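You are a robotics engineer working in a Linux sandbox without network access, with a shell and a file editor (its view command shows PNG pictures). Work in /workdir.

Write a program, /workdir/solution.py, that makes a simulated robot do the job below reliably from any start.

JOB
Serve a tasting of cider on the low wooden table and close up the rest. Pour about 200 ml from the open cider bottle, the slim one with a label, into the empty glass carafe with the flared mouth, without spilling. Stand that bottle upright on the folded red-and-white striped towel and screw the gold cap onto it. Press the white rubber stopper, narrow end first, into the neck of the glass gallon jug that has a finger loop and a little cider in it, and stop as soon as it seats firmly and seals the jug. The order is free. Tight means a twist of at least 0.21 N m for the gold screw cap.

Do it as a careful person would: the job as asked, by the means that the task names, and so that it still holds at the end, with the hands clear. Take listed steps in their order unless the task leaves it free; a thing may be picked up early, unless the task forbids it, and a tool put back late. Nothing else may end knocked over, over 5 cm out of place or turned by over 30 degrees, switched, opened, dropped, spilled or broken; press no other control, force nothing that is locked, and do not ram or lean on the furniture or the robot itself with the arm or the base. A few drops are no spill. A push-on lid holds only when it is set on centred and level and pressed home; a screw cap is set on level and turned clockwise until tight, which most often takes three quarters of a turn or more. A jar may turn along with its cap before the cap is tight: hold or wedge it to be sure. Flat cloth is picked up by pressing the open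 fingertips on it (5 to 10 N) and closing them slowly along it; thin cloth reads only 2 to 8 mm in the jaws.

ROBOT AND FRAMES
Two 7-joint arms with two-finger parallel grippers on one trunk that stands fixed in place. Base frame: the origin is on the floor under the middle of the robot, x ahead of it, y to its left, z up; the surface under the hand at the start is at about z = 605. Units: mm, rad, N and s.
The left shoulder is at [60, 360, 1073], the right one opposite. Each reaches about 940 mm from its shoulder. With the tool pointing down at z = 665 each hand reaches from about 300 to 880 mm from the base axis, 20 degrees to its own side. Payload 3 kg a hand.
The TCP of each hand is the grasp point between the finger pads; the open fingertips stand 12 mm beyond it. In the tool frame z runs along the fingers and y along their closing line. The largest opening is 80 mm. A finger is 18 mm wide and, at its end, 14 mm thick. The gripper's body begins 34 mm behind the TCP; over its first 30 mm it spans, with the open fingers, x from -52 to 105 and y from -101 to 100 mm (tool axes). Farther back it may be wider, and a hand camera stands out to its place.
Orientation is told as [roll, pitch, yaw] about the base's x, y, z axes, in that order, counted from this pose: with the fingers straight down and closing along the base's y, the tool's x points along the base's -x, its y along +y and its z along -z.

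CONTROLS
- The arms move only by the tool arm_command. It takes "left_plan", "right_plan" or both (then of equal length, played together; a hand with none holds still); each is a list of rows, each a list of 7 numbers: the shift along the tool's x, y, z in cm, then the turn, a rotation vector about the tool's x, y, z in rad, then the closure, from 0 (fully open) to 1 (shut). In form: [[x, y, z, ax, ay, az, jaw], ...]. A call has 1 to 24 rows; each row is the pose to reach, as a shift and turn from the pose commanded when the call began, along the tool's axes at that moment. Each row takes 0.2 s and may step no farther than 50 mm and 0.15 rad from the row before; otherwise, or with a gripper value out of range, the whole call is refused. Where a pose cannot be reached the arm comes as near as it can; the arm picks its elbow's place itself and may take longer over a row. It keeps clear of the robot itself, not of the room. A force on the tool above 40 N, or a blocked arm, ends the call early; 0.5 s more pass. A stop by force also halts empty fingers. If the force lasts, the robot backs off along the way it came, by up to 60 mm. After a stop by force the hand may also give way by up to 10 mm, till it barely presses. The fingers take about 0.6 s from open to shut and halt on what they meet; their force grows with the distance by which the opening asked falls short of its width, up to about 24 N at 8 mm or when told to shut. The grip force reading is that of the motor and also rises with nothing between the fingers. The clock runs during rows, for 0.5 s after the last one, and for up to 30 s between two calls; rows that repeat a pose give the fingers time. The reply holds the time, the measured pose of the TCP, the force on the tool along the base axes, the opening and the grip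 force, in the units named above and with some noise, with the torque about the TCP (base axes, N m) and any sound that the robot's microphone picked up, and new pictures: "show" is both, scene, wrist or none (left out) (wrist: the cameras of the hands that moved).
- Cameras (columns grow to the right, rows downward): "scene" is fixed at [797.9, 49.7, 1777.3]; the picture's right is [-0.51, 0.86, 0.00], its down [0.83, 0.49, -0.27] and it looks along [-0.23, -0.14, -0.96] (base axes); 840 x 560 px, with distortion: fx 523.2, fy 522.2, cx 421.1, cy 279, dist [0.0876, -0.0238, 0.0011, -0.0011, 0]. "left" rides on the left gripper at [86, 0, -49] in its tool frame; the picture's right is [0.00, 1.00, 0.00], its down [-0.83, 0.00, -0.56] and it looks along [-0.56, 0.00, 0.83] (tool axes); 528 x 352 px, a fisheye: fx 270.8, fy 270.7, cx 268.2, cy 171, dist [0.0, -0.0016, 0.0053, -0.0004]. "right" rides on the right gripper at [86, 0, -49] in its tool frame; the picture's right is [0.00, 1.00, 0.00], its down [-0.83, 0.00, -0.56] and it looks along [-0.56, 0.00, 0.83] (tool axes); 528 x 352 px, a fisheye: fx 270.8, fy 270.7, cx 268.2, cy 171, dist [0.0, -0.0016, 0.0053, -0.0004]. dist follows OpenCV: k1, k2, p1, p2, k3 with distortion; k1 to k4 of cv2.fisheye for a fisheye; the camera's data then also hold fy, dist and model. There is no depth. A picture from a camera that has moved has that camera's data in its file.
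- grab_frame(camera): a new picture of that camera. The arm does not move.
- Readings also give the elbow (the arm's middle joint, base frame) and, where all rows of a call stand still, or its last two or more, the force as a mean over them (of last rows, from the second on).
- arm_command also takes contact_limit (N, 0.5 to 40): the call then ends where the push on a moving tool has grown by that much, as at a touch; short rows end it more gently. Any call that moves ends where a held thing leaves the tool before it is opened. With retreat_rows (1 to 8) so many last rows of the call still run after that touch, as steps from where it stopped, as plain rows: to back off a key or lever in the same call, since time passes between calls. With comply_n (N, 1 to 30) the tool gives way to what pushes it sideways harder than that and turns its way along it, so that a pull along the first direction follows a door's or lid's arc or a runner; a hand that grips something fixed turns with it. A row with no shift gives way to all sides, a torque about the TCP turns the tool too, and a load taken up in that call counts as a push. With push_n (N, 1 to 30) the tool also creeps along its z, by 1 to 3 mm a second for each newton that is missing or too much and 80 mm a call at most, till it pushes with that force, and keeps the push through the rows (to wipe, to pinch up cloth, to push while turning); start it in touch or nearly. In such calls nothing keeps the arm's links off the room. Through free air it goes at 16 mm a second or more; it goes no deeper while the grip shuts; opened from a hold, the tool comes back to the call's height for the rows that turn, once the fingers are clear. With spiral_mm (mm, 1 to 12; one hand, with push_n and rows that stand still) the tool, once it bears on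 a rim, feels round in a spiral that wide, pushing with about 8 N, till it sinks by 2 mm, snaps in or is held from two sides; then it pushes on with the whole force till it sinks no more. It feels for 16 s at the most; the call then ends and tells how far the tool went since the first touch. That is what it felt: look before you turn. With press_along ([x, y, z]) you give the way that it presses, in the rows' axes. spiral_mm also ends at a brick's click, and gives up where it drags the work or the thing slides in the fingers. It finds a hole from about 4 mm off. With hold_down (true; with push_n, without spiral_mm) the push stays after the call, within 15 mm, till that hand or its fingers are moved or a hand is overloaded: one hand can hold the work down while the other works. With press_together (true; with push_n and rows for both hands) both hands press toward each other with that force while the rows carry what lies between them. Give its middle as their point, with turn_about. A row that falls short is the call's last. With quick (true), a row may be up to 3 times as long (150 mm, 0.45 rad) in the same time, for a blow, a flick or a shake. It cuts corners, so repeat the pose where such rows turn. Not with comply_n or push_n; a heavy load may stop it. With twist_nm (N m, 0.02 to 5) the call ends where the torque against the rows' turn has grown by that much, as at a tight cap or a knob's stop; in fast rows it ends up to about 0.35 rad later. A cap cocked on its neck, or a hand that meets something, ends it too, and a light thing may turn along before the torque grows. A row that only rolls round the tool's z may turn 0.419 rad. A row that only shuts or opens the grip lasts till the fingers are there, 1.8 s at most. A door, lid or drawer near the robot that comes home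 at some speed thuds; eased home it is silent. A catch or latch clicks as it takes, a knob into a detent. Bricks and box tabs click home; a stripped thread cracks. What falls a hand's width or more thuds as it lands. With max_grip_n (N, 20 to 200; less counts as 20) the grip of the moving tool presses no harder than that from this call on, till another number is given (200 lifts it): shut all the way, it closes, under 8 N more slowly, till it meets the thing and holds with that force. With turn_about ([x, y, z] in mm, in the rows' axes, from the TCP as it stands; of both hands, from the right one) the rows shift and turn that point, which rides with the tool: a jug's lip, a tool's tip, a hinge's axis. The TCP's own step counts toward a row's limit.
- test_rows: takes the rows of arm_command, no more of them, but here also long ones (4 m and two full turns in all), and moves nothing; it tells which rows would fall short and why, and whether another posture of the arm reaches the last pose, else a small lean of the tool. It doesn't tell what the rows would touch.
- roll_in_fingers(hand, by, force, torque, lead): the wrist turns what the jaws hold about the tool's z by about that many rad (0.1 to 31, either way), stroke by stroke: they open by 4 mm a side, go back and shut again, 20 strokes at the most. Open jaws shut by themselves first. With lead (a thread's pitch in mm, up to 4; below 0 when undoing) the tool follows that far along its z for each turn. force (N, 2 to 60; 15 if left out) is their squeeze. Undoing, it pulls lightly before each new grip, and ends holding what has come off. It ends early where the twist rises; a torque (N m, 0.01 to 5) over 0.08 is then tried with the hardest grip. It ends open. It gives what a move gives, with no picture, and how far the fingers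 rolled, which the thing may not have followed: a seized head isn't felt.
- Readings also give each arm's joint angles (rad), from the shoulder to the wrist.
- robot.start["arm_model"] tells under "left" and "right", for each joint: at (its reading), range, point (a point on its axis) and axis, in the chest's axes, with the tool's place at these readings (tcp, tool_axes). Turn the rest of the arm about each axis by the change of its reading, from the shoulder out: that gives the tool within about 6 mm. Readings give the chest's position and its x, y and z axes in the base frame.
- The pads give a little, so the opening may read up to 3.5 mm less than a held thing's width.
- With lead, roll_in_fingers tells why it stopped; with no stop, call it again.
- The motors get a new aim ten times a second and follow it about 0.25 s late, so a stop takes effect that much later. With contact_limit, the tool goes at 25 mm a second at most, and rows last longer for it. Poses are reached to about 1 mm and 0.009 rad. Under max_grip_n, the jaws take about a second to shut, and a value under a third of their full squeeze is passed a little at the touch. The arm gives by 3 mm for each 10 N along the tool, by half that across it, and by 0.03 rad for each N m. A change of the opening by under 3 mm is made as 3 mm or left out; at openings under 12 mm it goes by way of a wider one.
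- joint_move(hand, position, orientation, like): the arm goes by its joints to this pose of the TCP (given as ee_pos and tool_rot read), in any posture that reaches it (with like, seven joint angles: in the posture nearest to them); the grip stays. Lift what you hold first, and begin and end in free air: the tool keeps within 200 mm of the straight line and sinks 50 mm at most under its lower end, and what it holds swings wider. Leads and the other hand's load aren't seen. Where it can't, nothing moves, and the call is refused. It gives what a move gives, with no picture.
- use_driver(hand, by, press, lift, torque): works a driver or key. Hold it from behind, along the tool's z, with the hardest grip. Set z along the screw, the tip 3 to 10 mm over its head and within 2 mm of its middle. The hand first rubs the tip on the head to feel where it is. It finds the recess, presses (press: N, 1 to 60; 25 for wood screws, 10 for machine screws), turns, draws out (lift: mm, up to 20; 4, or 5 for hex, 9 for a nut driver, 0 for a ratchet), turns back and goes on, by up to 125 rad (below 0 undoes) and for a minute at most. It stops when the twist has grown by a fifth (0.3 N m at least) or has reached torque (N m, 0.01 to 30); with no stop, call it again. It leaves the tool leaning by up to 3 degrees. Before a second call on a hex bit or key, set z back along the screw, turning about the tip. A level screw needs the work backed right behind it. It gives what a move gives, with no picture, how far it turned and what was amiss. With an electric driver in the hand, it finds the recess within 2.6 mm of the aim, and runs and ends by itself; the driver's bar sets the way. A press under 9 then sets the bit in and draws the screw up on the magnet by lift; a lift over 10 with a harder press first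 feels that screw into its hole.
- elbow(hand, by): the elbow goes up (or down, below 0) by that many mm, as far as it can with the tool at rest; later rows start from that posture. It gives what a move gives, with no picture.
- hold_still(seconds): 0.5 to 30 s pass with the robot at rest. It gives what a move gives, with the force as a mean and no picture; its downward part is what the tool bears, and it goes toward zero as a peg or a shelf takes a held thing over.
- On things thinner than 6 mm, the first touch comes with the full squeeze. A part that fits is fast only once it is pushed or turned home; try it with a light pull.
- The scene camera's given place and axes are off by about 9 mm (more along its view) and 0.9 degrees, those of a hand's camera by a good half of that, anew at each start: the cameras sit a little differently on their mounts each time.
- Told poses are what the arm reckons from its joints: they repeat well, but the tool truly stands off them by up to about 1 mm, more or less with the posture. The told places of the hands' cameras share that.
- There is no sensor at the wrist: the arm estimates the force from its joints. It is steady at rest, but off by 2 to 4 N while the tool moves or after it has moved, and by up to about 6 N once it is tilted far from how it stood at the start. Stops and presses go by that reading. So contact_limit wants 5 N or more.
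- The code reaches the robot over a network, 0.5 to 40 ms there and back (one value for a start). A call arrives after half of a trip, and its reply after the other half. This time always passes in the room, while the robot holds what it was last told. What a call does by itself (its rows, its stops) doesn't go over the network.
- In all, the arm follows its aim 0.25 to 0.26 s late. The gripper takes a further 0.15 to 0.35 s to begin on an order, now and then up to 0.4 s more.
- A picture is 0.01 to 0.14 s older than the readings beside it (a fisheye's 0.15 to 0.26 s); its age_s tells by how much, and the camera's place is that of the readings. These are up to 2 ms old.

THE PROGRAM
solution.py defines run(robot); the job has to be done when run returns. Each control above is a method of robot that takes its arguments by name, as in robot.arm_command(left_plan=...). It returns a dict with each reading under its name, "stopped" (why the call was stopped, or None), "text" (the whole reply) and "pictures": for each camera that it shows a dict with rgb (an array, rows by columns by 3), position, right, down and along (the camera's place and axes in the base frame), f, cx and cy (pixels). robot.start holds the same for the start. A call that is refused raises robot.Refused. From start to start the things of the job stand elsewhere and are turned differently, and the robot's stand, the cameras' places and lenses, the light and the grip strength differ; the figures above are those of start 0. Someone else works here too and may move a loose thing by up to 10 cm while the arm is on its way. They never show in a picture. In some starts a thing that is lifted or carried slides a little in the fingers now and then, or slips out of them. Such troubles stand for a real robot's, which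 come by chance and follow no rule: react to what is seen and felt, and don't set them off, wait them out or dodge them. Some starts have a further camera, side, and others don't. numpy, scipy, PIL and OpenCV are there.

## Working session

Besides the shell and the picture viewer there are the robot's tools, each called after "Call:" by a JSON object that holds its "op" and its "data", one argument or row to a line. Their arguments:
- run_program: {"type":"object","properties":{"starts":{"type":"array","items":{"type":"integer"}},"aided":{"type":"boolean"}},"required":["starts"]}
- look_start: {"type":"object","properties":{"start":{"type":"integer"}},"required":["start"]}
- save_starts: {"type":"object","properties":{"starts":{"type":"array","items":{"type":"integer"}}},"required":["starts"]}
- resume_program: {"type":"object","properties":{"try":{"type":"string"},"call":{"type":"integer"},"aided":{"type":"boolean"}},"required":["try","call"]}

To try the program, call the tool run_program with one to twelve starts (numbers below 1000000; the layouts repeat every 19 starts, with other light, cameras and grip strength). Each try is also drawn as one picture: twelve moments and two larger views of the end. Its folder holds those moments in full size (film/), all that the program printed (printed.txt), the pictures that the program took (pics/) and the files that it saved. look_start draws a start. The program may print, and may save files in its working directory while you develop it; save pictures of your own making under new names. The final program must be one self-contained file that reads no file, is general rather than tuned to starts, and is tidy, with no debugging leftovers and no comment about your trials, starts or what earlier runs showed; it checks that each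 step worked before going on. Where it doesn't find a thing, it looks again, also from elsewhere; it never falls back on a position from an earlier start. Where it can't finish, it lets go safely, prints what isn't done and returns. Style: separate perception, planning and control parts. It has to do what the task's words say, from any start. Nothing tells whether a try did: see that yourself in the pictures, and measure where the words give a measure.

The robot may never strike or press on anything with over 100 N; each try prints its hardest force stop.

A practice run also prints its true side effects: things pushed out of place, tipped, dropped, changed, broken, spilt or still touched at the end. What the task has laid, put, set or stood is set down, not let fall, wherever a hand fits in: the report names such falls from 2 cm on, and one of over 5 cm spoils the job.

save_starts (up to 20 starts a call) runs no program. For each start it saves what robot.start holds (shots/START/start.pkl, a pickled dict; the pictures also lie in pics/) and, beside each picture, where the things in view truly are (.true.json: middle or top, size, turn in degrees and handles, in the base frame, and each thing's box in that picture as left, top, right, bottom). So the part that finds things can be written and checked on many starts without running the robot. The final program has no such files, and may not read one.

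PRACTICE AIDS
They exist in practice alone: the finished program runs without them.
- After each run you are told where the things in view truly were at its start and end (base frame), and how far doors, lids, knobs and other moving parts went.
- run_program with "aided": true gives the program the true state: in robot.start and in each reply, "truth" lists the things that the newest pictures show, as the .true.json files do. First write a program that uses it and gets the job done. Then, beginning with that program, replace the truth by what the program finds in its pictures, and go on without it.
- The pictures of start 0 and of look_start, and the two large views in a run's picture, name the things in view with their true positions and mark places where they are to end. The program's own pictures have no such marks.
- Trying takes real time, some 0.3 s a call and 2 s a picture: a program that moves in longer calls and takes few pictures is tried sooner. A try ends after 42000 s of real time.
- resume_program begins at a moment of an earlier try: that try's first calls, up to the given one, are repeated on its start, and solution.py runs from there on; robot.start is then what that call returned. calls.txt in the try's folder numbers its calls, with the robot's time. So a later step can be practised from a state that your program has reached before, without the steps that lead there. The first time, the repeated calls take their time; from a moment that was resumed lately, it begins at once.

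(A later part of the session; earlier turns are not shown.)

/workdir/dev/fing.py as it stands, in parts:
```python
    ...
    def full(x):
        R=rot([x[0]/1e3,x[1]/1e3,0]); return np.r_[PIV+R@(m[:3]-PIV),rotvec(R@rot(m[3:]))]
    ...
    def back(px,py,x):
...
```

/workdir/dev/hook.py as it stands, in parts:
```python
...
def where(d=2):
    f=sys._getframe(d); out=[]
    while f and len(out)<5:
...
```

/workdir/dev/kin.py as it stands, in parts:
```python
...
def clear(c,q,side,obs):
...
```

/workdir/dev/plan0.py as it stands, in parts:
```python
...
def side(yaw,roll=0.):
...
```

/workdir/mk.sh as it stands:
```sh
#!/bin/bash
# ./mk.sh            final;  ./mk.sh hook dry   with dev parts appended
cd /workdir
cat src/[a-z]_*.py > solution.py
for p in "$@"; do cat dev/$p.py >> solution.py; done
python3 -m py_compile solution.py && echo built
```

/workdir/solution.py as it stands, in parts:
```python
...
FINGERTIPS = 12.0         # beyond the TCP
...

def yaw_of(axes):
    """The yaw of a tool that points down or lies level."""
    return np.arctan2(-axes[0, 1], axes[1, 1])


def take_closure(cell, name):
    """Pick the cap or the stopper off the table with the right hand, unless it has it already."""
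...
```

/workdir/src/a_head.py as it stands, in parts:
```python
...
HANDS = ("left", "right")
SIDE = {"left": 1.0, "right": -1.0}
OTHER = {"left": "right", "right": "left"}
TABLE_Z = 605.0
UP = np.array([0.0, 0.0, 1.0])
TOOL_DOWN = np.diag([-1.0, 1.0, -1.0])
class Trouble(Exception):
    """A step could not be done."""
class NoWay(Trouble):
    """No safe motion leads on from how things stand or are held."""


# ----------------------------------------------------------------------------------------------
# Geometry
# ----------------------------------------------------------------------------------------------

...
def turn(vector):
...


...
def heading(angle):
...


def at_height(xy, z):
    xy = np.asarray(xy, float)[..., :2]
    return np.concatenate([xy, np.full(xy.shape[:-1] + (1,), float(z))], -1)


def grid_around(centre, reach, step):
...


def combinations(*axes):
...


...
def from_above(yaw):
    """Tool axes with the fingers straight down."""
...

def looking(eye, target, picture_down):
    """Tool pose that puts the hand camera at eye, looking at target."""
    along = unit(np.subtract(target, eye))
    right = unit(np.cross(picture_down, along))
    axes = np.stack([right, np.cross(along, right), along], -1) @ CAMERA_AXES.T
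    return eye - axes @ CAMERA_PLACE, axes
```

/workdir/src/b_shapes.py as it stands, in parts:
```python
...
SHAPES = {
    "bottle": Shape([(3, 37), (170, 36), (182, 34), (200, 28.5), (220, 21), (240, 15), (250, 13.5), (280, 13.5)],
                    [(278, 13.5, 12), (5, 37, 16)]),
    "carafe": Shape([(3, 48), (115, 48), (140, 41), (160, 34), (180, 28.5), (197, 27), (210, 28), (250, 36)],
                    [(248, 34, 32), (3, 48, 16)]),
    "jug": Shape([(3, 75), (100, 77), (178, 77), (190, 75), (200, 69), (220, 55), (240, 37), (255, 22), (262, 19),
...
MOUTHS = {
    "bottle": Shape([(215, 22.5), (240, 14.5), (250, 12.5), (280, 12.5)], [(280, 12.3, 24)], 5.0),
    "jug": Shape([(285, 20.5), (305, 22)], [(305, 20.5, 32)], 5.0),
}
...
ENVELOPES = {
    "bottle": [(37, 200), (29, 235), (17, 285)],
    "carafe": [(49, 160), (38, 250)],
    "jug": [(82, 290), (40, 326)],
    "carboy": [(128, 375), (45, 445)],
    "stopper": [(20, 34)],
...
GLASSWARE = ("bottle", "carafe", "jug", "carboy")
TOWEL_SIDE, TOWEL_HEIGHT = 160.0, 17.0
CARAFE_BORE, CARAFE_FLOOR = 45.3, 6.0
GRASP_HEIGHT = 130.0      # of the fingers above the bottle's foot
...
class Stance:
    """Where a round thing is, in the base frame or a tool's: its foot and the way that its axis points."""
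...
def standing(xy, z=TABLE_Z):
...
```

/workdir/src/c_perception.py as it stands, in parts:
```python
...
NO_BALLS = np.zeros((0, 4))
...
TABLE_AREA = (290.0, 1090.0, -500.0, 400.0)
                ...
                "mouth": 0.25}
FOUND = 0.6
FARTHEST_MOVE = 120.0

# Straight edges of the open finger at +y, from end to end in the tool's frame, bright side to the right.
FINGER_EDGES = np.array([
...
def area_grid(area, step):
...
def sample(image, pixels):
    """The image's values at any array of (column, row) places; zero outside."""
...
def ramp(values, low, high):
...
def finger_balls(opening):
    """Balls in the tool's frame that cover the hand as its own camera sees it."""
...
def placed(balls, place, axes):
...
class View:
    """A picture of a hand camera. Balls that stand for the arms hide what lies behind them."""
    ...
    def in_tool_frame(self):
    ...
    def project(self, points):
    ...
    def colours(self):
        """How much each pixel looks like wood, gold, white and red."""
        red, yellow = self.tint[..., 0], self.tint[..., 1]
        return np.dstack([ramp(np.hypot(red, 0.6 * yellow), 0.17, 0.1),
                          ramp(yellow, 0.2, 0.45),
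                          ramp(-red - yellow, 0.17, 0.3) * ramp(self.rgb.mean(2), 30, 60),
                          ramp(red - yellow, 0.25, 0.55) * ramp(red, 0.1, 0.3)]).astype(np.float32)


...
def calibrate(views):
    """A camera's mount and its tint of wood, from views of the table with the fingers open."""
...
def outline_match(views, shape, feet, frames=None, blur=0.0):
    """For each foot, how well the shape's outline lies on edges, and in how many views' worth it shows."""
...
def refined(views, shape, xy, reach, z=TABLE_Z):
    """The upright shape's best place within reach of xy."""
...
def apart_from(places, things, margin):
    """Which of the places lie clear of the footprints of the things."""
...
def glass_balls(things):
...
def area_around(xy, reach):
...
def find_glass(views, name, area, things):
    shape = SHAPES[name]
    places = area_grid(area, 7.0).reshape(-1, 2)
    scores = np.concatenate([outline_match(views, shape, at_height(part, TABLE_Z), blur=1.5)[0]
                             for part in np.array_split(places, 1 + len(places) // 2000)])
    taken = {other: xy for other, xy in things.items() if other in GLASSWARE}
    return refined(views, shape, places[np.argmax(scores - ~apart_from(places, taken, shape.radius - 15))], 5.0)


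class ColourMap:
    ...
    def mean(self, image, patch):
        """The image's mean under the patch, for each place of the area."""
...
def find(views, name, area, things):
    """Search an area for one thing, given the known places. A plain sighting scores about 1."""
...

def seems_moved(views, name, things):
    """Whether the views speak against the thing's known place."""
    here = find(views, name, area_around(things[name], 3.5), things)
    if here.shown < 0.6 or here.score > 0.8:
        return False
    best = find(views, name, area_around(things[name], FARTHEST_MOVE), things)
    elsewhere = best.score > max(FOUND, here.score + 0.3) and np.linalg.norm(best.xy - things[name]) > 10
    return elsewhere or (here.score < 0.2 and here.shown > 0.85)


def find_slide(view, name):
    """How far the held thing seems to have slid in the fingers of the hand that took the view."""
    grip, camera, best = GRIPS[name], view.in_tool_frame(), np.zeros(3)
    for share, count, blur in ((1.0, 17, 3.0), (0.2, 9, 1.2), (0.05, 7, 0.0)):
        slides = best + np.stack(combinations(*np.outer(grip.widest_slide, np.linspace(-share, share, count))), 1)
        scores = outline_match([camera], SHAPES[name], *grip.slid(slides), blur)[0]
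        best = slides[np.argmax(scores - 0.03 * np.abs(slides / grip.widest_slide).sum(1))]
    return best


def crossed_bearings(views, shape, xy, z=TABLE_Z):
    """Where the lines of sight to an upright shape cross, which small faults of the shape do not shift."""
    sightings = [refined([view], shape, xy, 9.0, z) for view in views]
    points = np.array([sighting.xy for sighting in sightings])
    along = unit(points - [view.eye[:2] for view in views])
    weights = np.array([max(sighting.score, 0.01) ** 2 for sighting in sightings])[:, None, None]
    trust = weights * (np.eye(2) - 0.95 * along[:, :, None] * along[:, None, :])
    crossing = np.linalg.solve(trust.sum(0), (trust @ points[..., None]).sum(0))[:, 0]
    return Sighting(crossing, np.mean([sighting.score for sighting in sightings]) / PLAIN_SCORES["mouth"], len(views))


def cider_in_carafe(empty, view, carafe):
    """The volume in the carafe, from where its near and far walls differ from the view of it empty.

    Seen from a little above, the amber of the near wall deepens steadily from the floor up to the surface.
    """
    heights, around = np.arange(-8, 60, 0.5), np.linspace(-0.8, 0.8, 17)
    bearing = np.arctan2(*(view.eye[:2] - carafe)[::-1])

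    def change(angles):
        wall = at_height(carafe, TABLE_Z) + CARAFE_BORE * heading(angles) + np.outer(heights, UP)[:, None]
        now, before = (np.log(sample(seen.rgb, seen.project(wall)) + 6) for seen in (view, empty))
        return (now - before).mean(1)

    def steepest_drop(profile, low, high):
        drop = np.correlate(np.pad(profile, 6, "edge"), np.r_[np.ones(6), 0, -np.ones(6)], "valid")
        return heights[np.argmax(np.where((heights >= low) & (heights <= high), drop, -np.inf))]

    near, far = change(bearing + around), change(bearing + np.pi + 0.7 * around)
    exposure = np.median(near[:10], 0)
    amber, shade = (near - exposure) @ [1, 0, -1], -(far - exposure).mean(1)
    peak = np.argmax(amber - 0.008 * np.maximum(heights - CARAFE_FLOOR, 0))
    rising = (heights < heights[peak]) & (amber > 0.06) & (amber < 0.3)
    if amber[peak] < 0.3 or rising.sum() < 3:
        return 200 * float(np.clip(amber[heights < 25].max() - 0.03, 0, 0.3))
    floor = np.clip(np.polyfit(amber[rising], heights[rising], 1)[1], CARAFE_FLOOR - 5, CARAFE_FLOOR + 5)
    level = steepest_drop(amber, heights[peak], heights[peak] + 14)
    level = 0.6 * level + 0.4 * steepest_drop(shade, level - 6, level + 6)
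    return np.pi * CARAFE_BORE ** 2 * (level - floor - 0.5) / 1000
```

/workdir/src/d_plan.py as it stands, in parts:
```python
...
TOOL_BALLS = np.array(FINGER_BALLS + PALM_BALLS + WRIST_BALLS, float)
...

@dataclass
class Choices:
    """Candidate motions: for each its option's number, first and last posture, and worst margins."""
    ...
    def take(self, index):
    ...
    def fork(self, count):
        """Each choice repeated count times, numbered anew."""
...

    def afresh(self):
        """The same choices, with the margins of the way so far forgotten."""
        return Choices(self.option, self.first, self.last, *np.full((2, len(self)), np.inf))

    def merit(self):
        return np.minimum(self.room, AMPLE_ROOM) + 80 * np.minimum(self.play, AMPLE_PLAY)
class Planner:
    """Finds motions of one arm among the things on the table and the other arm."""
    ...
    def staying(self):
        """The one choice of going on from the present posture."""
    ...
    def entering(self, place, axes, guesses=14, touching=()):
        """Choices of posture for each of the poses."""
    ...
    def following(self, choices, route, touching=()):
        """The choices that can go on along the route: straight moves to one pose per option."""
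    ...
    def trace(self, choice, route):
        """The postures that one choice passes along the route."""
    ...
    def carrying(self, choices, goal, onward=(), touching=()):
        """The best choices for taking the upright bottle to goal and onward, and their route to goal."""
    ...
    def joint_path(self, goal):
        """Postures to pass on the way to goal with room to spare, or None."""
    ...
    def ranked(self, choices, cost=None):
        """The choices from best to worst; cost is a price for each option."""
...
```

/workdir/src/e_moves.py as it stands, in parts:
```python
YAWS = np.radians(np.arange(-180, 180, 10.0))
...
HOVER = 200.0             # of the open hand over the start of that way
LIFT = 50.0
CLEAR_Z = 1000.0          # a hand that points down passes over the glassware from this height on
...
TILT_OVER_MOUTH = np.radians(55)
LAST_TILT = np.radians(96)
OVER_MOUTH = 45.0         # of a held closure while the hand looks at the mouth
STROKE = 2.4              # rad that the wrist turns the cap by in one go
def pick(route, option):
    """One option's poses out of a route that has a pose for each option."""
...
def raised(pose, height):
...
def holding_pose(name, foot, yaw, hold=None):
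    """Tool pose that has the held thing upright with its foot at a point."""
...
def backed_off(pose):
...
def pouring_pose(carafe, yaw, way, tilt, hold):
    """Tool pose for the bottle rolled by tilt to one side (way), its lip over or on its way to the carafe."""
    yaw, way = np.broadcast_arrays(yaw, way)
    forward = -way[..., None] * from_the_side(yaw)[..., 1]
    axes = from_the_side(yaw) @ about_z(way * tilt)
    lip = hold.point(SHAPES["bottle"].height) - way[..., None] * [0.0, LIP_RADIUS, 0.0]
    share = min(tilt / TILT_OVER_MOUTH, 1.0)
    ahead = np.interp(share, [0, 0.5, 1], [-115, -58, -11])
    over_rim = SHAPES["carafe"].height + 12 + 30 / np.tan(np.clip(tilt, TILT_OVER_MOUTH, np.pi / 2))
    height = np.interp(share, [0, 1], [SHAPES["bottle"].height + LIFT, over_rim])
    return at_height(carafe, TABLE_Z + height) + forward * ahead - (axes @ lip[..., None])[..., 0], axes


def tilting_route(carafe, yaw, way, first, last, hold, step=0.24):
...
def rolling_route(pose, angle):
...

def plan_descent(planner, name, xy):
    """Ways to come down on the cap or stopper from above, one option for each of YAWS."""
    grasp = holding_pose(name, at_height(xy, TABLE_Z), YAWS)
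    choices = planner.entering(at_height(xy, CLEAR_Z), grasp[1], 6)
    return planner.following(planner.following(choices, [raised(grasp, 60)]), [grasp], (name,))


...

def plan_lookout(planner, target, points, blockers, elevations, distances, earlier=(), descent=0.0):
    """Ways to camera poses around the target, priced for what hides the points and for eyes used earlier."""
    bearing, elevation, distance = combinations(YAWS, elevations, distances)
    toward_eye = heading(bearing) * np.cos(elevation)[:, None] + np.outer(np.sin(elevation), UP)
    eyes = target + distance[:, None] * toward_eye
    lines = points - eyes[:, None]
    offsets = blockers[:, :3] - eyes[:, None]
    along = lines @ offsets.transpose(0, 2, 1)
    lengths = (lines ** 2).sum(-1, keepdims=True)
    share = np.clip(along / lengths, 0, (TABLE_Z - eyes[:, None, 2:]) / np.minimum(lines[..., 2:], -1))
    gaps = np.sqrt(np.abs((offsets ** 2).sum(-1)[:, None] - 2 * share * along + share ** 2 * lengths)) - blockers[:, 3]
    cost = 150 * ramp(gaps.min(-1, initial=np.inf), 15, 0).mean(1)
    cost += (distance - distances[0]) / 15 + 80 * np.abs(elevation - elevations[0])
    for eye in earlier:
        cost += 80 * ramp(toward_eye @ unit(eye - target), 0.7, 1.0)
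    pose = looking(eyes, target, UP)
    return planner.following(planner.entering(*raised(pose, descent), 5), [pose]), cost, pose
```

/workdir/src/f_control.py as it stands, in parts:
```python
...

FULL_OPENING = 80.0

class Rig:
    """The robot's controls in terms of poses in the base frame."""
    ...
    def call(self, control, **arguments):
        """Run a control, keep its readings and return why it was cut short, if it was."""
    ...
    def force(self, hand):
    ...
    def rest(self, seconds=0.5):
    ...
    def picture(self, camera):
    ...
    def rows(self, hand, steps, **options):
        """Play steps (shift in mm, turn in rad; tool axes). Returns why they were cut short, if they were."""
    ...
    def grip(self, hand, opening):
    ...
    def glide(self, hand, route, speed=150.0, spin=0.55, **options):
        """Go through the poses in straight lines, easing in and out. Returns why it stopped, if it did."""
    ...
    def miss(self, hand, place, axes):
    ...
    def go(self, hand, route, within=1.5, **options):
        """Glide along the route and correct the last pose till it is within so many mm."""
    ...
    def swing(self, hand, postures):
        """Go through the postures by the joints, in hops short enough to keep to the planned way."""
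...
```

```bash
cd /workdir && cp -r src /tmp/src_018 && python3 - <<'E'
import re
def sub(path, old, new, count=1):
    s=open(path).read()
    assert old in s, (path, old[:60])
    open(path,'w').write(s.replace(old,new,count))

# ---- head
sub('src/a_head.py','''    """No safe motion leads on from how things stand or are held."""
''','''    """No safe motion leads on from how things stand or are held."""


class Hopeless(Trouble):
    """Starting the step afresh would not mend it."""
''')
sub('src/a_head.py','''np.full(xy.shape[:-1] + (1,), float(z))], -1)''','''np.broadcast_to(z, xy.shape[:-1])[..., None]], -1)''')
sub('src/a_head.py','''def looking(eye''','''def yaw_of(axes):
    """The yaw of a tool that points down or lies level."""
    return np.arctan2(-axes[0, 1], axes[1, 1])


def looking(eye''')

# ---- shapes
s=open('src/b_shapes.py').read()
s=s[:s.index('@dataclass\nclass Grip:')]+'''def floor_under(places, things):
    """The height of what a thing at each of the places stands on: the table or the towel."""
    off_towel = np.linalg.norm(np.asarray(places)[..., :2] - things.get("towel", np.inf), axis=-1)
    return TABLE_Z + TOWEL_HEIGHT * (off_towel < 0.4 * TOWEL_SIDE)


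@dataclass
class Grip:
    """How a thing is meant to sit in the fingers, and the opening that they then read.

    A slide from there is (x, z, lean about the closing line) in the tool's frame.
    """
    foot: tuple
    pitch: float
    width: float

    def slid(self, slides):
        """The foot and the frame of the thing after each slide."""
        lean = turn(np.multiply.outer(slides[..., 2], [0.0, 1.0, 0.0]))
        return lean @ self.foot + np.insert(slides[..., :2], 1, 0.0, axis=-1), lean @ turn([0.0, self.pitch, 0.0])

    def stance(self, slide=np.zeros(3)):
        foot, frame = self.slid(slide)
        return Stance(foot, frame[:, 2])


GRIPS = {
    "bottle": Grip((GRASP_HEIGHT, 0.0, 4.5), -np.pi / 2, 73.0),
    "stopper": Grip((0.0, 0.0, 28.0), np.pi, 38.0),
    "cap": Grip((0.0, 0.0, 14.5), np.pi, 31.5),
}

'''
open('src/b_shapes.py','w').write(s)

# ---- perception
P='src/c_perception.py'
sub(P,'ramp(red, 0.1, 0.3)','ramp(red, 0.0, 0.2)')
sub(P,'FOUND = 0.6\n','FOUND, GONE = 0.6, 0.3\n')
sub(P,'FARTHEST_MOVE = 120.0\n','''FARTHEST_MOVE = 120.0
WIDEST_SLIDE, LEAST_SLIDE = np.array([15, 15, 0.7]), np.array([2.5, 3.2, 0.1])      # of a closure in the fingers
''')
sub(P,'''    scores = np.concatenate([outline_match(views, shape, at_height(part, TABLE_Z), blur=1.5)[0]
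                             for part in np.array_split(places, 1 + len(places) // 2000)])
    taken = {other: xy for other, xy in things.items() if other in GLASSWARE}
    return refined(views, shape, places[np.argmax(scores - ~apart_from(places, taken, shape.radius - 15))], 5.0)
''','''    feet = at_height(places, floor_under(places, things))
    scores = np.concatenate([outline_match(views, shape, part, blur=1.5)[0]
                             for part in np.array_split(feet, 1 + len(feet) // 2000)])
    taken = {other: xy for other, xy in things.items() if other in GLASSWARE}
    best = feet[np.argmax(scores - ~apart_from(places, taken, shape.radius - 15))]
    return refined(views, shape, best[:2], 5.0, best[2])
''')
s=open(P).read()
a=s.index('def seems_moved'); b=s.index('def crossed_bearings')
s=s[:a]+'''def seems_moved(views, name, things):
    """Whether the views show the thing plainly somewhere else than in its known place."""
    here = find(views, name, area_around(things[name], 3.5), things)
    if here.shown < 0.6 or here.score > 0.8:
        return False
    best = find(views, name, area_around(things[name], FARTHEST_MOVE), things)
    return best.score > max(FOUND, here.score + 0.3) and np.linalg.norm(best.xy - things[name]) > 10


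def closure_slide(view, name):
    """How far the cap or stopper seems to have slid in the fingers of the hand that took the view."""
    camera, best = view.in_tool_frame(), np.zeros(3)
    for share, count, blur in ((1.0, 17, 3.0), (0.2, 9, 1.2), (0.05, 7, 0.0)):
        slides = best + np.stack(combinations(*np.outer(WIDEST_SLIDE, np.linspace(-share, share, count))), 1)
        scores = outline_match([camera], SHAPES[name], *GRIPS[name].slid(slides), blur)[0]
        best = slides[np.argmax(scores - 0.03 * np.abs(slides / WIDEST_SLIDE).sum(1))]
    return best


def bottle_slide(view, place, axes, known):
    """How far the bottle has slid along its axis in the hand at that pose, from a view of its side."""
    return known


'''+s[b:]
a=s.index('def cider_in_carafe')
s=s[:a]+'''WALL_HEIGHTS = np.arange(-8, 60, 0.5)


def carafe_walls(view, carafe):
    """The log colours of the carafe's near wall and of its far wall, at each of WALL_HEIGHTS."""
    bearing, around = np.arctan2(*(view.eye[:2] - carafe)[::-1]), np.linspace(-0.8, 0.8, 17)
    angles = np.array([bearing + around, bearing + np.pi + 0.7 * around])
    walls = at_height(carafe, TABLE_Z) + CARAFE_BORE * heading(angles)[:, None] + np.outer(WALL_HEIGHTS, UP)[:, None]
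    return np.log(sample(view.rgb, view.project(walls)) + 6).mean(2)


def steepest_drop(profile, low, high):
    drop = np.correlate(np.pad(profile, 6, "edge"), np.r_[np.ones(6), 0, -np.ones(6)], "valid")
    return WALL_HEIGHTS[np.argmax(np.where((WALL_HEIGHTS >= low) & (WALL_HEIGHTS <= high), drop, -np.inf))]


def cider_in_carafe(walls, empty_walls):
    """The volume in the carafe, from where its walls differ from how they looked when it was empty.

    Seen from a little above, the amber of the near wall deepens steadily from the floor up to the surface.
    """
    heights, (near, far) = WALL_HEIGHTS, walls - empty_walls
    exposure = np.median(near[:10], 0)
    amber, shade = (near - exposure) @ [1, 0, -1], -(far - exposure).mean(1)
    peak = np.argmax(amber - 0.008 * np.maximum(heights - CARAFE_FLOOR, 0))
    rising = (heights < heights[peak]) & (amber > 0.06) & (amber < 0.3)
    if amber[peak] < 0.3 or rising.sum() < 3:
        return 200 * float(np.clip(amber[heights < 25].max() - 0.03, 0, 0.3))
    floor = np.clip(np.polyfit(amber[rising], heights[rising], 1)[1], CARAFE_FLOOR - 5, CARAFE_FLOOR + 5)
    level = steepest_drop(amber, heights[peak], heights[peak] + 14)
    level = 0.6 * level + 0.4 * steepest_drop(shade, level - 6, level + 6)
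    return np.pi * CARAFE_BORE ** 2 * (level - floor - 0.5) / 1000


'''
open(P,'w').write(s)

# ---- planning
sub('src/d_plan.py','''    def afresh(self):
        """The same choices, with the margins of the way so far forgotten."""
        return Choices(self.option, self.first, self.last, *np.full((2, len(self)), np.inf))

''','')
sub('src/e_moves.py','[-115, -58, -11]','[-115, -56, -7]')
sub('src/e_moves.py','''    height = np.interp(share, [0, 1], [SHAPES["bottle"].height + LIFT, over_rim])''','''    height = np.interp(share, [0.3, 1], [SHAPES["bottle"].height + LIFT, over_rim])''')
E
cat > src/g_cell.py <<'E'
# ----------------------------------------------------------------------------------------------
# The workcell: what is known of the table, kept up to date by looking, and safe moves on it
# ----------------------------------------------------------------------------------------------

# Views of the left camera as (eye, target, picture's down); the right camera's are their mirror image.
SURVEY = np.array([((560, 400, 1150), (620, 130, 605), (0.3, -1, 0)),
                   ((600, 170, 1130), (600, 40, 605), (-0.2, -1, 0)),
                   ((400, 230, 1200), (660, 60, 605), (1, -0.3, 0)),
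                   ((470, 20, 1160), (660, 0, 605), (1, 0, 0)),
                   ((420, -40, 1130), (600, 120, 605), (0.5, 1, 0))])
SECOND_SURVEY = np.array([((640, 420, 1200), (700, 200, 605), (0, -1, 0)),
                          ((680, 200, 1220), (720, 100, 605), (0, -1, 0)),
                          ((380, 330, 1130), (560, 200, 605), (1, -0.6, 0))])
OVERVIEW = np.array([(540, 430, 1170), (620, 40, 605), (0.2, -1, 0)])
ASIDE = np.array([400.0, 480.0, 1150.0])
SEARCH_ORDER = ("carboy", "jug", "carafe", "bottle", "towel", "stopper", "cap")
EMPTY_FINGERS = 10.0


def mirrored(points, hand):
    return points * [1, SIDE[hand], 1]


class Workcell:
    def __init__(self, robot):
        self.rig = Rig(robot)
        self.cameras = {hand: () for hand in HANDS}
        self.places = {}          # of the things that stand on the table
        self.gripped = {}         # hand: name of what it grips
        self.slides = {}          # hand: how far that thing has slid in the fingers
        self.doubted = set()      # things that have to be looked for again
        self.steady = set()       # things that were doubted in this step and had not moved
        self.worktop = None       # places whose hull is sure to be table

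    def carries(self, hand):
        return hand in self.gripped and self.gripped[hand] not in self.places

    def free_hands(self):
        return [hand for hand in HANDS if hand not in self.gripped]

    def hold(self, hand):
        return GRIPS[self.gripped[hand]].stance(self.slides[hand])

    def held_foot(self, hand):
        place, axes = self.rig.pose(hand)
        return place + axes @ self.hold(hand).foot

    def load(self, hand):
        return self.hold(hand).balls(SHAPES[self.gripped[hand]]) if self.carries(hand) else NO_BALLS

    def body(self, hand):
        return self.rig.arms[hand].body(self.rig.posture(hand), self.load(hand))

    def doubt(self, name, reason):
        """Mark a thing to be looked for again, and return the trouble to raise."""
        self.doubted.add(name)
        return Trouble(reason)

    def place(self, name):
        if name not in self.places:
            raise self.doubt(name, f"the {name} was not found")
        return self.places[name]

    def foot(self, name):
        return at_height(self.place(name), floor_under(self.place(name), self.places))

    def free_spots(self, near, ignoring):
        """Places on the table that are well clear of the things, nearest first."""
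        spots = area_grid(TABLE_AREA, 45.0).reshape(-1, 2)
        others = {name: xy for name, xy in self.places.items() if name != ignoring}
        spots = spots[(Delaunay(self.worktop).find_simplex(spots) >= 0) & apart_from(spots, others, 70)]
        if not len(spots):
            raise NoWay("there is no free place on the table")
        return spots[np.argsort(np.linalg.norm(spots - near[:2], axis=1))[:14]]

    # Moving

    def planner(self, hand, lifting=None, other_balls=None):
        """A planner for the hand as it is, or as it will be once it has lifted the thing named."""
        obstacles = [("unseen" if name in self.doubted and name in GLASSWARE[:3] else name, xy)
                     for name, xy in self.places.items() if name != lifting]
        load = self.load(hand)
        if lifting and not self.carries(hand):
            load = GRIPS[lifting].stance().balls(SHAPES[lifting])
        other_balls = self.body(OTHER[hand]) if other_balls is None else other_balls
        return Planner(self.rig.arms[hand], self.rig.posture(hand), obstacles, other_balls, load)

    def enter(self, planner, hand, choices, cost=None):
        """Swing the arm into the first posture of the best choice that it can get to, and return its option."""
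        choices = planner.ranked(choices, cost)
        for index in range(min(len(choices), 12)):
            path = planner.joint_path(choices.first[index])
            if path is not None:
                self.rig.swing(hand, path)
                return choices.option[index]
        raise NoWay(f"the {hand} arm has no free way to its work")

    def rise(self, hand):
        """Take the hand straight up from among the glassware, as far as the arm can."""
        pose = self.rig.pose(hand)
        planner = Planner(self.rig.arms[hand], self.rig.posture(hand), [], self.body(OTHER[hand]))
        for height in np.arange(CLEAR_Z - pose[0][2], 15, -50):
            if len(planner.following(planner.staying(), [raised(pose, height)])):
                self.rig.go(hand, [raised(pose, height)], within=10)
                return

    def stand_by(self, hand):
        """Take the hand out of the way, to where its camera overlooks the table."""
        place, axes = looking(*mirrored(OVERVIEW, hand))
        if self.rig.miss(hand, place, axes)[0] > 20:
            self.rise(hand)
            planner = self.planner(hand)
            self.enter(planner, hand, planner.entering(place, axes[None], 24))

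    # Looking

    def view(self, hand):
        rig = self.rig
        links = rig.arms[hand].body(rig.posture(hand))[len(TOOL_BALLS):]
        in_hand = np.vstack([finger_balls(rig.opening(hand)), self.load(hand)])
        balls = np.vstack([self.body(OTHER[hand]), links, placed(in_hand, *rig.pose(hand))])
        return View(rig.picture(hand), *self.cameras[hand], balls=balls)

    def settled_view(self, hand):
        self.rig.rest()
        return self.view(hand)

    def sweep(self, hand, viewpoints):
        """Views from high above the table, with the other hand aside."""
        views = []
        for viewpoint in viewpoints:
            self.rig.go(hand, [looking(*mirrored(viewpoint, hand))], within=10, speed=200)
            views.append(self.settled_view(hand))
        self.rig.go(hand, [(mirrored(ASIDE, hand), TOOL_DOWN)], within=10, speed=200)
        return views

    def survey(self):
        """Calibrate both cameras and find everything, looking from further places if need be."""
        self.rig.go("right", [(mirrored(ASIDE, "right"), TOOL_DOWN)], within=10, speed=200)
        views = []
        for viewpoints in (SURVEY, SECOND_SURVEY):
            for hand in HANDS:
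                swept = self.sweep(hand, viewpoints)
                self.cameras[hand] = self.cameras[hand] or calibrate(swept)
                views += [View(view.picture, *self.cameras[hand], view.balls) for view in swept]
            self.places = {}
            for name in SEARCH_ORDER:
                sighting = find(views, name, TABLE_AREA, self.places)
                if sighting.score > FOUND:
                    self.places[name] = sighting.xy
            if all(name in self.places for name in SEARCH_ORDER[1:]):
                break
        if len(self.places) < 4:
            raise Trouble("too little was recognised on the table")
        self.worktop = np.array(list(self.places.values()))

    def review(self, *hands):
        """Check by these cameras that nothing has been moved, and return their views."""
        self.rig.rest()
        views = [self.view(hand) for hand in hands]
        for name in set(self.places) - self.steady - set(self.gripped.values()):
            if seems_moved(views, name, self.places):
                self.doubted.add(name)
        if self.doubted:
            raise Trouble(f"the {' and the '.join(sorted(self.doubted))} did not stay in place")
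        return views

    def confirm(self, views, name):
        """Check in close views that a thing is still there, and return that sighting of it."""
        sighting = find(views, name, area_around(self.place(name), 8.0), self.places)
        if sighting.score < GONE and sighting.shown > 0.6 and name not in self.steady:
            raise self.doubt(name, f"the {name} is not where it was")
        return sighting

    def look_at(self, name, xy, earlier=()):
        """Bring the right camera to a clear view from above of a thing at xy."""
        self.rise("right")
        height = min(ENVELOPES[name][-1][1], 250)
        points = np.vstack([at_height(grid_around(xy, 60, 60), TABLE_Z + z) for z in (10, height)])
        others = {other: place for other, place in self.places.items() if other != name}
        blockers, planner = np.vstack([self.body("left"), glass_balls(others)]), self.planner("right")
        choices, cost, _ = plan_lookout(planner, points.mean(0), points, blockers, (0.9, 0.7, 1.1), (460, 560), earlier)
        self.enter(planner, "right", choices, cost)

    def locate(self, name):
        """Look for a thing from several sides: first near where it was, then all over the table."""
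        last = self.places.get(name, self.worktop.mean(0))
        known = {other: xy for other, xy in self.places.items() if other not in self.doubted}
        views, aim = [], last
        for area in [area_around(last, FARTHEST_MOVE)] * 3 * (name in self.places) + [TABLE_AREA] * 3:
            self.look_at(name, aim, [view.eye for view in views])
            views.append(self.settled_view("right"))
            sighting = find(views, name, area, known)
            if sighting.score > FOUND and sighting.shown > (1.5 if name in GLASSWARE else 0.8):
                if np.linalg.norm(sighting.xy - last) < 8:
                    self.steady.add(name)
                self.places[name] = sighting.xy
                self.doubted.remove(name)
                return
            aim = sighting.xy if sighting.score > FOUND else last
        self.doubted.remove(name)
        raise Trouble(f"the {name} was not found")

    def regroup(self):
        """Take stock after any trouble: see what the hands still hold and look for what is in doubt."""
        for hand in list(self.gripped):
            self.check_hold(hand)
        for name in [name for name in SEARCH_ORDER if name in self.doubted]:
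            if "left" not in self.gripped:
                self.stand_by("left")
            self.locate(name)

    # Holding

    def take_hold(self, hand, name):
        """Shut the fingers on a thing. Returns whether their opening shows that they have it."""
        if abs(self.rig.grip(hand, 0.0) - GRIPS[name].width) > 3.5:
            self.rig.grip(hand, FULL_OPENING)
            return False
        self.gripped[hand], self.slides[hand] = name, np.zeros(3)
        return True

    def let_go(self, hand, opening=FULL_OPENING):
        self.rig.grip(hand, opening)
        del self.gripped[hand]

    def lift(self, hand):
        """Take the gripped thing off the table, till its foot is at carrying height."""
        self.places.pop(self.gripped[hand], None)
        missing = TABLE_Z + LIFT - self.held_foot(hand)[2]
        if missing > 5:
            self.rig.go(hand, [raised(self.rig.pose(hand), missing)], within=10, speed=70)

    def check_hold(self, hand, side_view=None):
        """The stance of the held thing in the fingers, corrected if it has slid."""
        name, known, opening = self.gripped[hand], self.slides[hand], self.rig.opening(hand)
        if opening < EMPTY_FINGERS:
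            self.places[name] = self.rig.pose(hand)[0][:2]
            self.let_go(hand)
            raise self.doubt(name, f"the {name} slipped out of the fingers")
        if name != "bottle":
            seen = closure_slide(self.view(hand), name)
            self.slides[hand] = np.where(np.abs(seen - known) > LEAST_SLIDE, seen, known)
        elif opening < GRIPS[name].width - 3.5:
            shape = SHAPES[name]
            known[0] = np.interp(-opening / 2, -shape.radii, shape.heights) + FINGER_WIDTH / 2 - GRASP_HEIGHT
        elif side_view:
            known[0] = bottle_slide(side_view, *self.rig.pose(hand), known[0])
        return self.hold(hand)


E
sed -i 's/^FULL_OPENING = 80.0$/FULL_OPENING = 80.0\nFINGER_WIDTH = 18.0\nFINGERTIPS = 12.0         # beyond the TCP/' src/f_control.py
cat > src/h_job.py <<'E'
# ----------------------------------------------------------------------------------------------
# Handling: the right hand works the closures from above, the left hand the bottle from the side
# ----------------------------------------------------------------------------------------------

CARRY = dict(speed=110.0, spin=0.45)
SEATED_DEPTHS = (5.0, 17.0)       # of a closure's foot under the rim


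def take_closure(cell, name):
    """Pick the cap or the stopper off the table, unless the hand has it already."""
    rig = cell.rig
    if cell.gripped.get("right") == name:
        return
    cell.rise("right")
    planner = cell.planner("right")
    yaw = YAWS[cell.enter(planner, "right", plan_descent(planner, name, cell.foot(name)))]

    def grasp():
        return holding_pose(name, cell.foot(name), yaw)

    cell.review(*cell.free_hands())
    for height in (200, 70):
        rig.go("right", [raised(grasp(), height)], within=4)
        views = cell.review("right")
        cell.confirm(views, name)
        cell.places[name] = refined(views, SHAPES[name], cell.places[name], 13.0, cell.foot(name)[2]).xy
    rig.go("right", [raised(grasp(), 35)], within=0.8)
    if rig.glide("right", [grasp()], speed=25, contact_limit=7) or not cell.take_hold("right", name):
        raise cell.doubt(name, f"the fingers missed the {name}")
    cell.lift("right")


def put_closure_down(cell):
    rig, name = cell.rig, cell.gripped["right"]
    cell.rise("right")
    planner = cell.planner("right")
    for spot in at_height(cell.free_spots(rig.pose("right")[0], name), TABLE_Z):
        choices = plan_descent(planner, name, spot)
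        if len(choices):
            break
    down = holding_pose(name, spot, YAWS[cell.enter(planner, "right", choices)], cell.check_hold("right"))
    rig.go("right", [raised(down, 25)], within=4)
    rig.glide("right", [raised(down, -6)], speed=12, contact_limit=6)
    cell.let_go("right")
    cell.places[name] = spot[:2]


def find_rim(cell, name, vessel, looks):
    """Bring the held closure over the vessel and look at its mouth. Returns the rim's middle and the hand's yaw."""
    foot = cell.foot(vessel)
    cell.check_hold("right")
    cell.rise("right")
    planner = cell.planner("right")
    choices, above = plan_closing(planner, name, vessel, foot, cell.check_hold("right"), looks)
    option, views = cell.enter(planner, "right", choices), []
    for pose in pick(above, option):
        cell.rig.go("right", [pose], within=4, spin=0.7)
        views += cell.review("right")
    mouth = crossed_bearings(views, MOUTHS[vessel], foot[:2], foot[2])
    if mouth.score < FOUND:
        raise cell.doubt(vessel, f"the mouth of the {vessel} was not found")
    return at_height(mouth.xy, foot[2] + SHAPES[vessel].height), YAWS[option]


def set_on_mouth(cell, name, vessel, looks):
    """Lower the held closure till it rests in or on the vessel's mouth. Returns the rim's height."""
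    rig = cell.rig
    rim, yaw = find_rim(cell, name, vessel, looks)
    hold, (least, most) = cell.check_hold("right"), SEATED_DEPTHS

    def depth():
        return rim[2] - cell.held_foot("right")[2]

    rig.go("right", [holding_pose(name, rim + 8 * UP, yaw, hold)], within=0.6)
    touched = rig.glide("right", [holding_pose(name, rim - (most + 3) * UP, yaw, hold)], speed=7, contact_limit=6)
    if touched and depth() < least:
        rig.rows("right", np.zeros((5, 6)), push_n=8, spiral_mm=5)
    cell.check_hold("right")
    if not touched or depth() > most:
        raise cell.doubt(vessel, f"the {name} went past the mouth of the {vessel}")
    if depth() < least:
        raise Trouble(f"the {name} did not find the mouth of the {vessel}")
    return rim[2]


def take_bottle(cell, sequel):
    """Grip the bottle, unless the hand has it already, in a way for which sequel can plan what follows."""
    rig = cell.rig
    if "left" in cell.gripped:
        return
    cell.stand_by("right")
    cell.rise("left")
    planner, carrier = cell.planner("left"), cell.planner("left", lifting="bottle")
    grasps = plan_bottle_grasp(planner, cell.foot("bottle"))
    for first in range(0, min(len(grasps), 48), 8):
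        choices = sequel(carrier, grasps.take(slice(first, first + 8)), GRIPS["bottle"].stance())[0]
        if len(choices):
            break
    else:
        raise NoWay("there is no way to take the bottle")
    cell.enter(planner, "left", choices)
    yaw = yaw_of(rig.pose("left")[1])

    def grasp():
        return holding_pose("bottle", cell.foot("bottle"), yaw)

    for height in (HOVER, 70, 0):
        rig.go("left", [raised(backed_off(grasp()), height)], within=3, speed=100)
        sighting = cell.confirm(cell.review(*HANDS), "bottle")
        if sighting.score > FOUND:
            cell.places["bottle"] = sighting.xy
    rig.go("left", [backed_off(grasp())], within=0.8)
    if rig.glide("left", [grasp()], speed=25, contact_limit=7) or not cell.take_hold("left", "bottle"):
        rig.glide("left", [backed_off(grasp())], speed=60)
        raise cell.doubt("bottle", "the fingers missed the bottle")


def after_lifting(cell):
    """A planner for carrying the gripped bottle, and the one choice that starts with it off the table."""
    planner = cell.planner("left", lifting="bottle")
    missing = max(TABLE_Z + LIFT - cell.held_foot("left")[2], 0.0)
    lifted = planner.following(planner.staying(), [raised(cell.rig.pose("left"), missing)], tuple(cell.places))
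    if not len(lifted):
        raise NoWay("the bottle cannot be lifted")
    return planner, lifted


def carry_bottle(cell, route):
    cell.lift("left")
    cell.rig.go("left", route, within=10, **CARRY)
    cell.check_hold("left")


def lower_bottle(cell, foot, yaw):
    """Lower the carried bottle from over the point till it stands, however far it has slid."""
    if not cell.rig.glide("left", [raised(holding_pose("bottle", foot, yaw, cell.hold("left")), -25)],
                          speed=12, contact_limit=6):
        raise Trouble("the bottle found nothing to stand on")
    cell.check_hold("left")
    sunk = foot[2] - cell.held_foot("left")[2]
    cell.slides["left"][0] -= sunk
    cell.places["bottle"] = foot[:2]


def regrip_bottle(cell):
    """Let the standing bottle settle on its foot, and grip it again at the usual height."""
    rig = cell.rig
    cell.let_go("left")
    place, axes = rig.pose("left")
    usual = at_height(place, cell.foot("bottle")[2] + GRASP_HEIGHT)
    if abs(usual[2] - place[2]) > 4:
        rig.go("left", [(usual, axes)], speed=40)
    if not cell.take_hold("left", "bottle"):
        raise cell.doubt("bottle", "the fingers lost the bottle")


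def leave_bottle(cell):
    """Let go of the standing bottle and draw the hand back."""
    cell.let_go("left")
    cell.rig.go("left", [backed_off(cell.rig.pose("left"))], within=10, speed=60)
    cell.rise("left")


def put_bottle_down(cell):
    cell.stand_by("right")
    planner, lifted = after_lifting(cell)
    spots = at_height(cell.free_spots(cell.held_foot("left"), "bottle"), TABLE_Z)
    choices, route, feet, yaws = plan_standing(planner, lifted, spots, cell.hold("left"), leaving=True)
    if not len(choices):
        raise NoWay("there is no place to put the bottle down")
    option = choices.option[0]
    carry_bottle(cell, pick(route, option))
    lower_bottle(cell, feet[option], yaws[option])


def empty_hands(cell):
    """Set down whatever the hands hold, and let go of it."""
    if "right" in cell.gripped:
        put_closure_down(cell)
    if cell.carries("left"):
        put_bottle_down(cell)
    if "left" in cell.gripped:
        leave_bottle(cell)


E
cat > src/i_pour.py <<'E'
# ----------------------------------------------------------------------------------------------
# Pouring
# ----------------------------------------------------------------------------------------------

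SERVING, LEAST_SERVING, MOST_SERVING = 200.0, 184.0, 230.0
DRY_TILT = np.radians(68)         # nothing flows up to here
FIRST_TILT = np.radians(73)
AFTERFLOW = 1.1                   # s that cider keeps coming after the picture that ends the pour
REGRIP_SLIDE = 35.0


def trend(times, volumes):
    """The present volume and flow, from the last few noisy measurements."""
    if len(times) < 3:
        return np.mean(volumes), 0.0
    flow, volume = np.polyfit(np.subtract(times, times[-1]), volumes, 1)
    return volume, max(flow, 0.0)


def next_tilt_step(volume, flow):
    """Tilt briskly till cider shows, then make up for what flows out and ease off toward the end."""
    if volume < 12:
        return np.radians(0.9)
    wanted = np.clip((SERVING - volume) / 4.5, 7.0, 16.0)
    return np.radians(np.clip(flow / 56 + 0.02 * (wanted - flow), -0.5, 0.6))


class Pour:
    """The left hand tilts the bottle while the right camera watches the carafe fill."""

    def __init__(self, cell):
        self.cell, self.rig = cell, cell.rig
        self.volume, self.empty_walls = 0.0, None
        self.tilt, self.flowing_tilt = 0.0, FIRST_TILT
        self.carafe = self.yaw = self.way = None

    def plan(self, planner, choices, hold):
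        return plan_pour(planner, choices, self.carafe, hold)

    def tilt_to(self, tilt, spin=0.3):
        route = tilting_route(self.carafe, self.yaw, self.way, self.tilt, tilt, self.cell.hold("left"))
        stopped = self.rig.glide("left", route, speed=90, spin=spin)
        self.tilt = np.arccos(np.clip(-self.rig.pose("left")[1][2, 0], -1, 1)) if stopped else tilt
        if stopped:
            raise Trouble("the tilting bottle met something")

    def take_up_positions(self):
        """Choose how to tilt, post the right camera beside the carafe and return the bottle's route to it."""
        cell, hold = self.cell, self.cell.hold("left")
        planner, lifted = after_lifting(cell)
        choices, route, yaws, ways = self.plan(planner, lifted, hold)
        plans = []
        for rank, option in enumerate(choices.option[:4]):
            tilting = tilting_route(self.carafe, yaws[option], ways[option], 0.0, LAST_TILT, hold)
            postures = planner.trace(lifted, pick(route, option) + tilting)
            watcher = cell.planner("right", other_balls=planner.arm.body(postures, planner.load))
            lookouts, cost, poses = plan_watch(watcher, self.carafe, yaws[option], planner.arm.body(postures[-3:]))
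            if len(lookouts):
                price = cost[lookouts.option].min() - choices.merit()[rank]
                plans.append((price, option, watcher, lookouts, cost, poses))
        if not plans:
            raise NoWay("there is no way to tilt the bottle over the carafe and watch it")
        _, option, watcher, lookouts, cost, poses = min(plans, key=lambda plan: plan[0])
        self.yaw, self.way = yaws[option], ways[option]
        self.rig.go("right", pick([poses], cell.enter(watcher, "right", lookouts, cost)), within=10)
        return pick(route, option)

    def check_aim(self):
        """Check that the carafe is in place and how the bottle sits in the fingers. Returns the view."""
        views = self.cell.review("right")
        self.cell.confirm(views, "carafe")
        self.cell.check_hold("left", views[0])
        if self.cell.slides["left"][0] > REGRIP_SLIDE:
            raise NoWay("the bottle has slid far in the fingers")
        return views[0]

    def measure(self):
        view = self.cell.view("right")
        if "carafe" not in self.cell.steady and seems_moved([view], "carafe", self.cell.places):
            raise self.cell.doubt("carafe", "the carafe did not stay in place")
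        return cider_in_carafe(carafe_walls(view, self.carafe), self.empty_walls)

    def fill(self):
        """Tilt on in small steps, holding the flow gentle, and tilt back just in time."""
        times, volumes, tilt = [], [], self.flowing_tilt
        while tilt < LAST_TILT:
            self.tilt_to(tilt)
            times.append(self.rig.readings["clock"])
            volumes.append(self.measure())
            self.volume, flow = trend(times[-7:], volumes[-7:])
            self.flowing_tilt = max(FIRST_TILT, tilt - np.radians(1.5))
            if self.volume + AFTERFLOW * flow + 3 >= SERVING:
                break
            tilt += next_tilt_step(self.volume, flow)
        self.tilt_to(DRY_TILT, spin=0.4)
        self.rig.rest()
        self.volume = self.measure()
        if tilt >= LAST_TILT and self.volume < LEAST_SERVING:
            raise Hopeless(f"the bottle gave only about {self.volume:.0f} ml")

    def serve(self, cell):
        self.carafe = cell.place("carafe")
        take_bottle(cell, self.plan)
        cell.stand_by("right")
        route = self.take_up_positions()
        self.check_aim()
        carry_bottle(cell, route)
        try:
            for tilt in (TILT_OVER_MOUTH, DRY_TILT):
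                self.check_aim()
                self.tilt_to(tilt)
            walls = carafe_walls(self.check_aim(), self.carafe)
            if self.empty_walls is None:
                self.empty_walls = walls
            self.volume = cider_in_carafe(walls, self.empty_walls)
            for _ in range(3):
                if self.volume < LEAST_SERVING:
                    self.fill()
        finally:
            if self.tilt and "left" in cell.gripped:
                self.tilt_to(0.0, spin=0.4)
        if not LEAST_SERVING <= self.volume <= MOST_SERVING:
            raise Hopeless(f"the carafe holds about {self.volume:.0f} ml")
        print(f"The carafe holds about {self.volume:.0f} ml.")


E
cat > src/j_steps.py <<'E'
# ----------------------------------------------------------------------------------------------
# The steps of the job
# ----------------------------------------------------------------------------------------------

ATTEMPTS = 6
STOPPER_PROUD = 22.0      # of its top over the rim, when it lies loosely in the neck
FIRMEST_PRESS = 34.0
TIGHTENING = ((7.5, 0.3), (2.5, 0.27), (2.5, 0.24))       # (turn, twist) to try; each is over the 0.21 N m asked
LEAST_TURN = 2.0          # a cap that jams before this sits askew
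HANDY_SPOT = np.array([540.0, 90.0])                      # where both hands reach well


def press_stopper(cell, rim):
    """Press on the stopper with the shut fingertips, a millimetre at a time, till it snaps into its seat."""
    rig = cell.rig
    place, axes = rig.pose("right")
    top = at_height(place, rim + STOPPER_PROUD + FINGERTIPS), from_above(yaw_of(axes))
    rig.go("right", [raised(top, 15)])
    rig.grip("right", 0.0)
    felt = rig.glide("right", [raised(top, -10)], speed=7, contact_limit=5)
    for _ in range(40):
        if not felt or "snap" in rig.sounds or rig.force("right")[2] > FIRMEST_PRESS:
            break
        rig.rows("right", [[0, 0, 1, 0, 0, 0]])
    rig.go("right", [raised(top, 15)], within=10)
    rig.grip("right", FULL_OPENING)
    if not felt:
        raise cell.doubt("stopper", "the stopper was not felt in the neck")


def stopper_jug(cell):
    rig = cell.rig
    cell.stand_by("left")
    take_closure(cell, "stopper")
    rig.sounds = ""
    rim = set_on_mouth(cell, "stopper", "jug", 3)
    middle = cell.held_foot("right")
    cell.let_go("right")
    rig.go("right", [holding_pose("stopper", at_height(middle, rim + 15), yaw_of(rig.pose("right")[1]))])
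    for _ in range(2):
        if "snap" not in rig.sounds:
            press_stopper(cell, rim)
    if "snap" not in rig.sounds:
        raise Hopeless("the stopper was pressed firmly but not heard to seat")


def can_cap(cell, posture, foot):
    """Whether the right hand can get at the cap and the bottle's mouth, with the left arm in that posture."""
    planner = cell.planner("right", other_balls=cell.rig.arms["left"].body(posture))
    planner.places = [entry for entry in planner.places if entry[0] != "bottle"] + [("bottle", foot)]
    if "right" not in cell.gripped and not len(plan_descent(planner, "cap", cell.foot("cap"))):
        return False
    return len(plan_closing(planner, "cap", "bottle", foot, None, 2)[0]) > 0


def stand_for_capping(cell):
    """Stand the bottle, still gripped, where the right hand can get at both its mouth and the cap."""
    spots = at_height(cell.free_spots(HANDY_SPOT, "bottle"), TABLE_Z)

    def plan(planner, choices, hold):
        return plan_standing(planner, choices.take(slice(0, 3)), spots, hold)

    take_bottle(cell, plan)
    if not cell.carries("left") and can_cap(cell, cell.rig.posture("left"), cell.foot("bottle")):
        return
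    cell.stand_by("right")
    cell.review("right")
    planner, lifted = after_lifting(cell)
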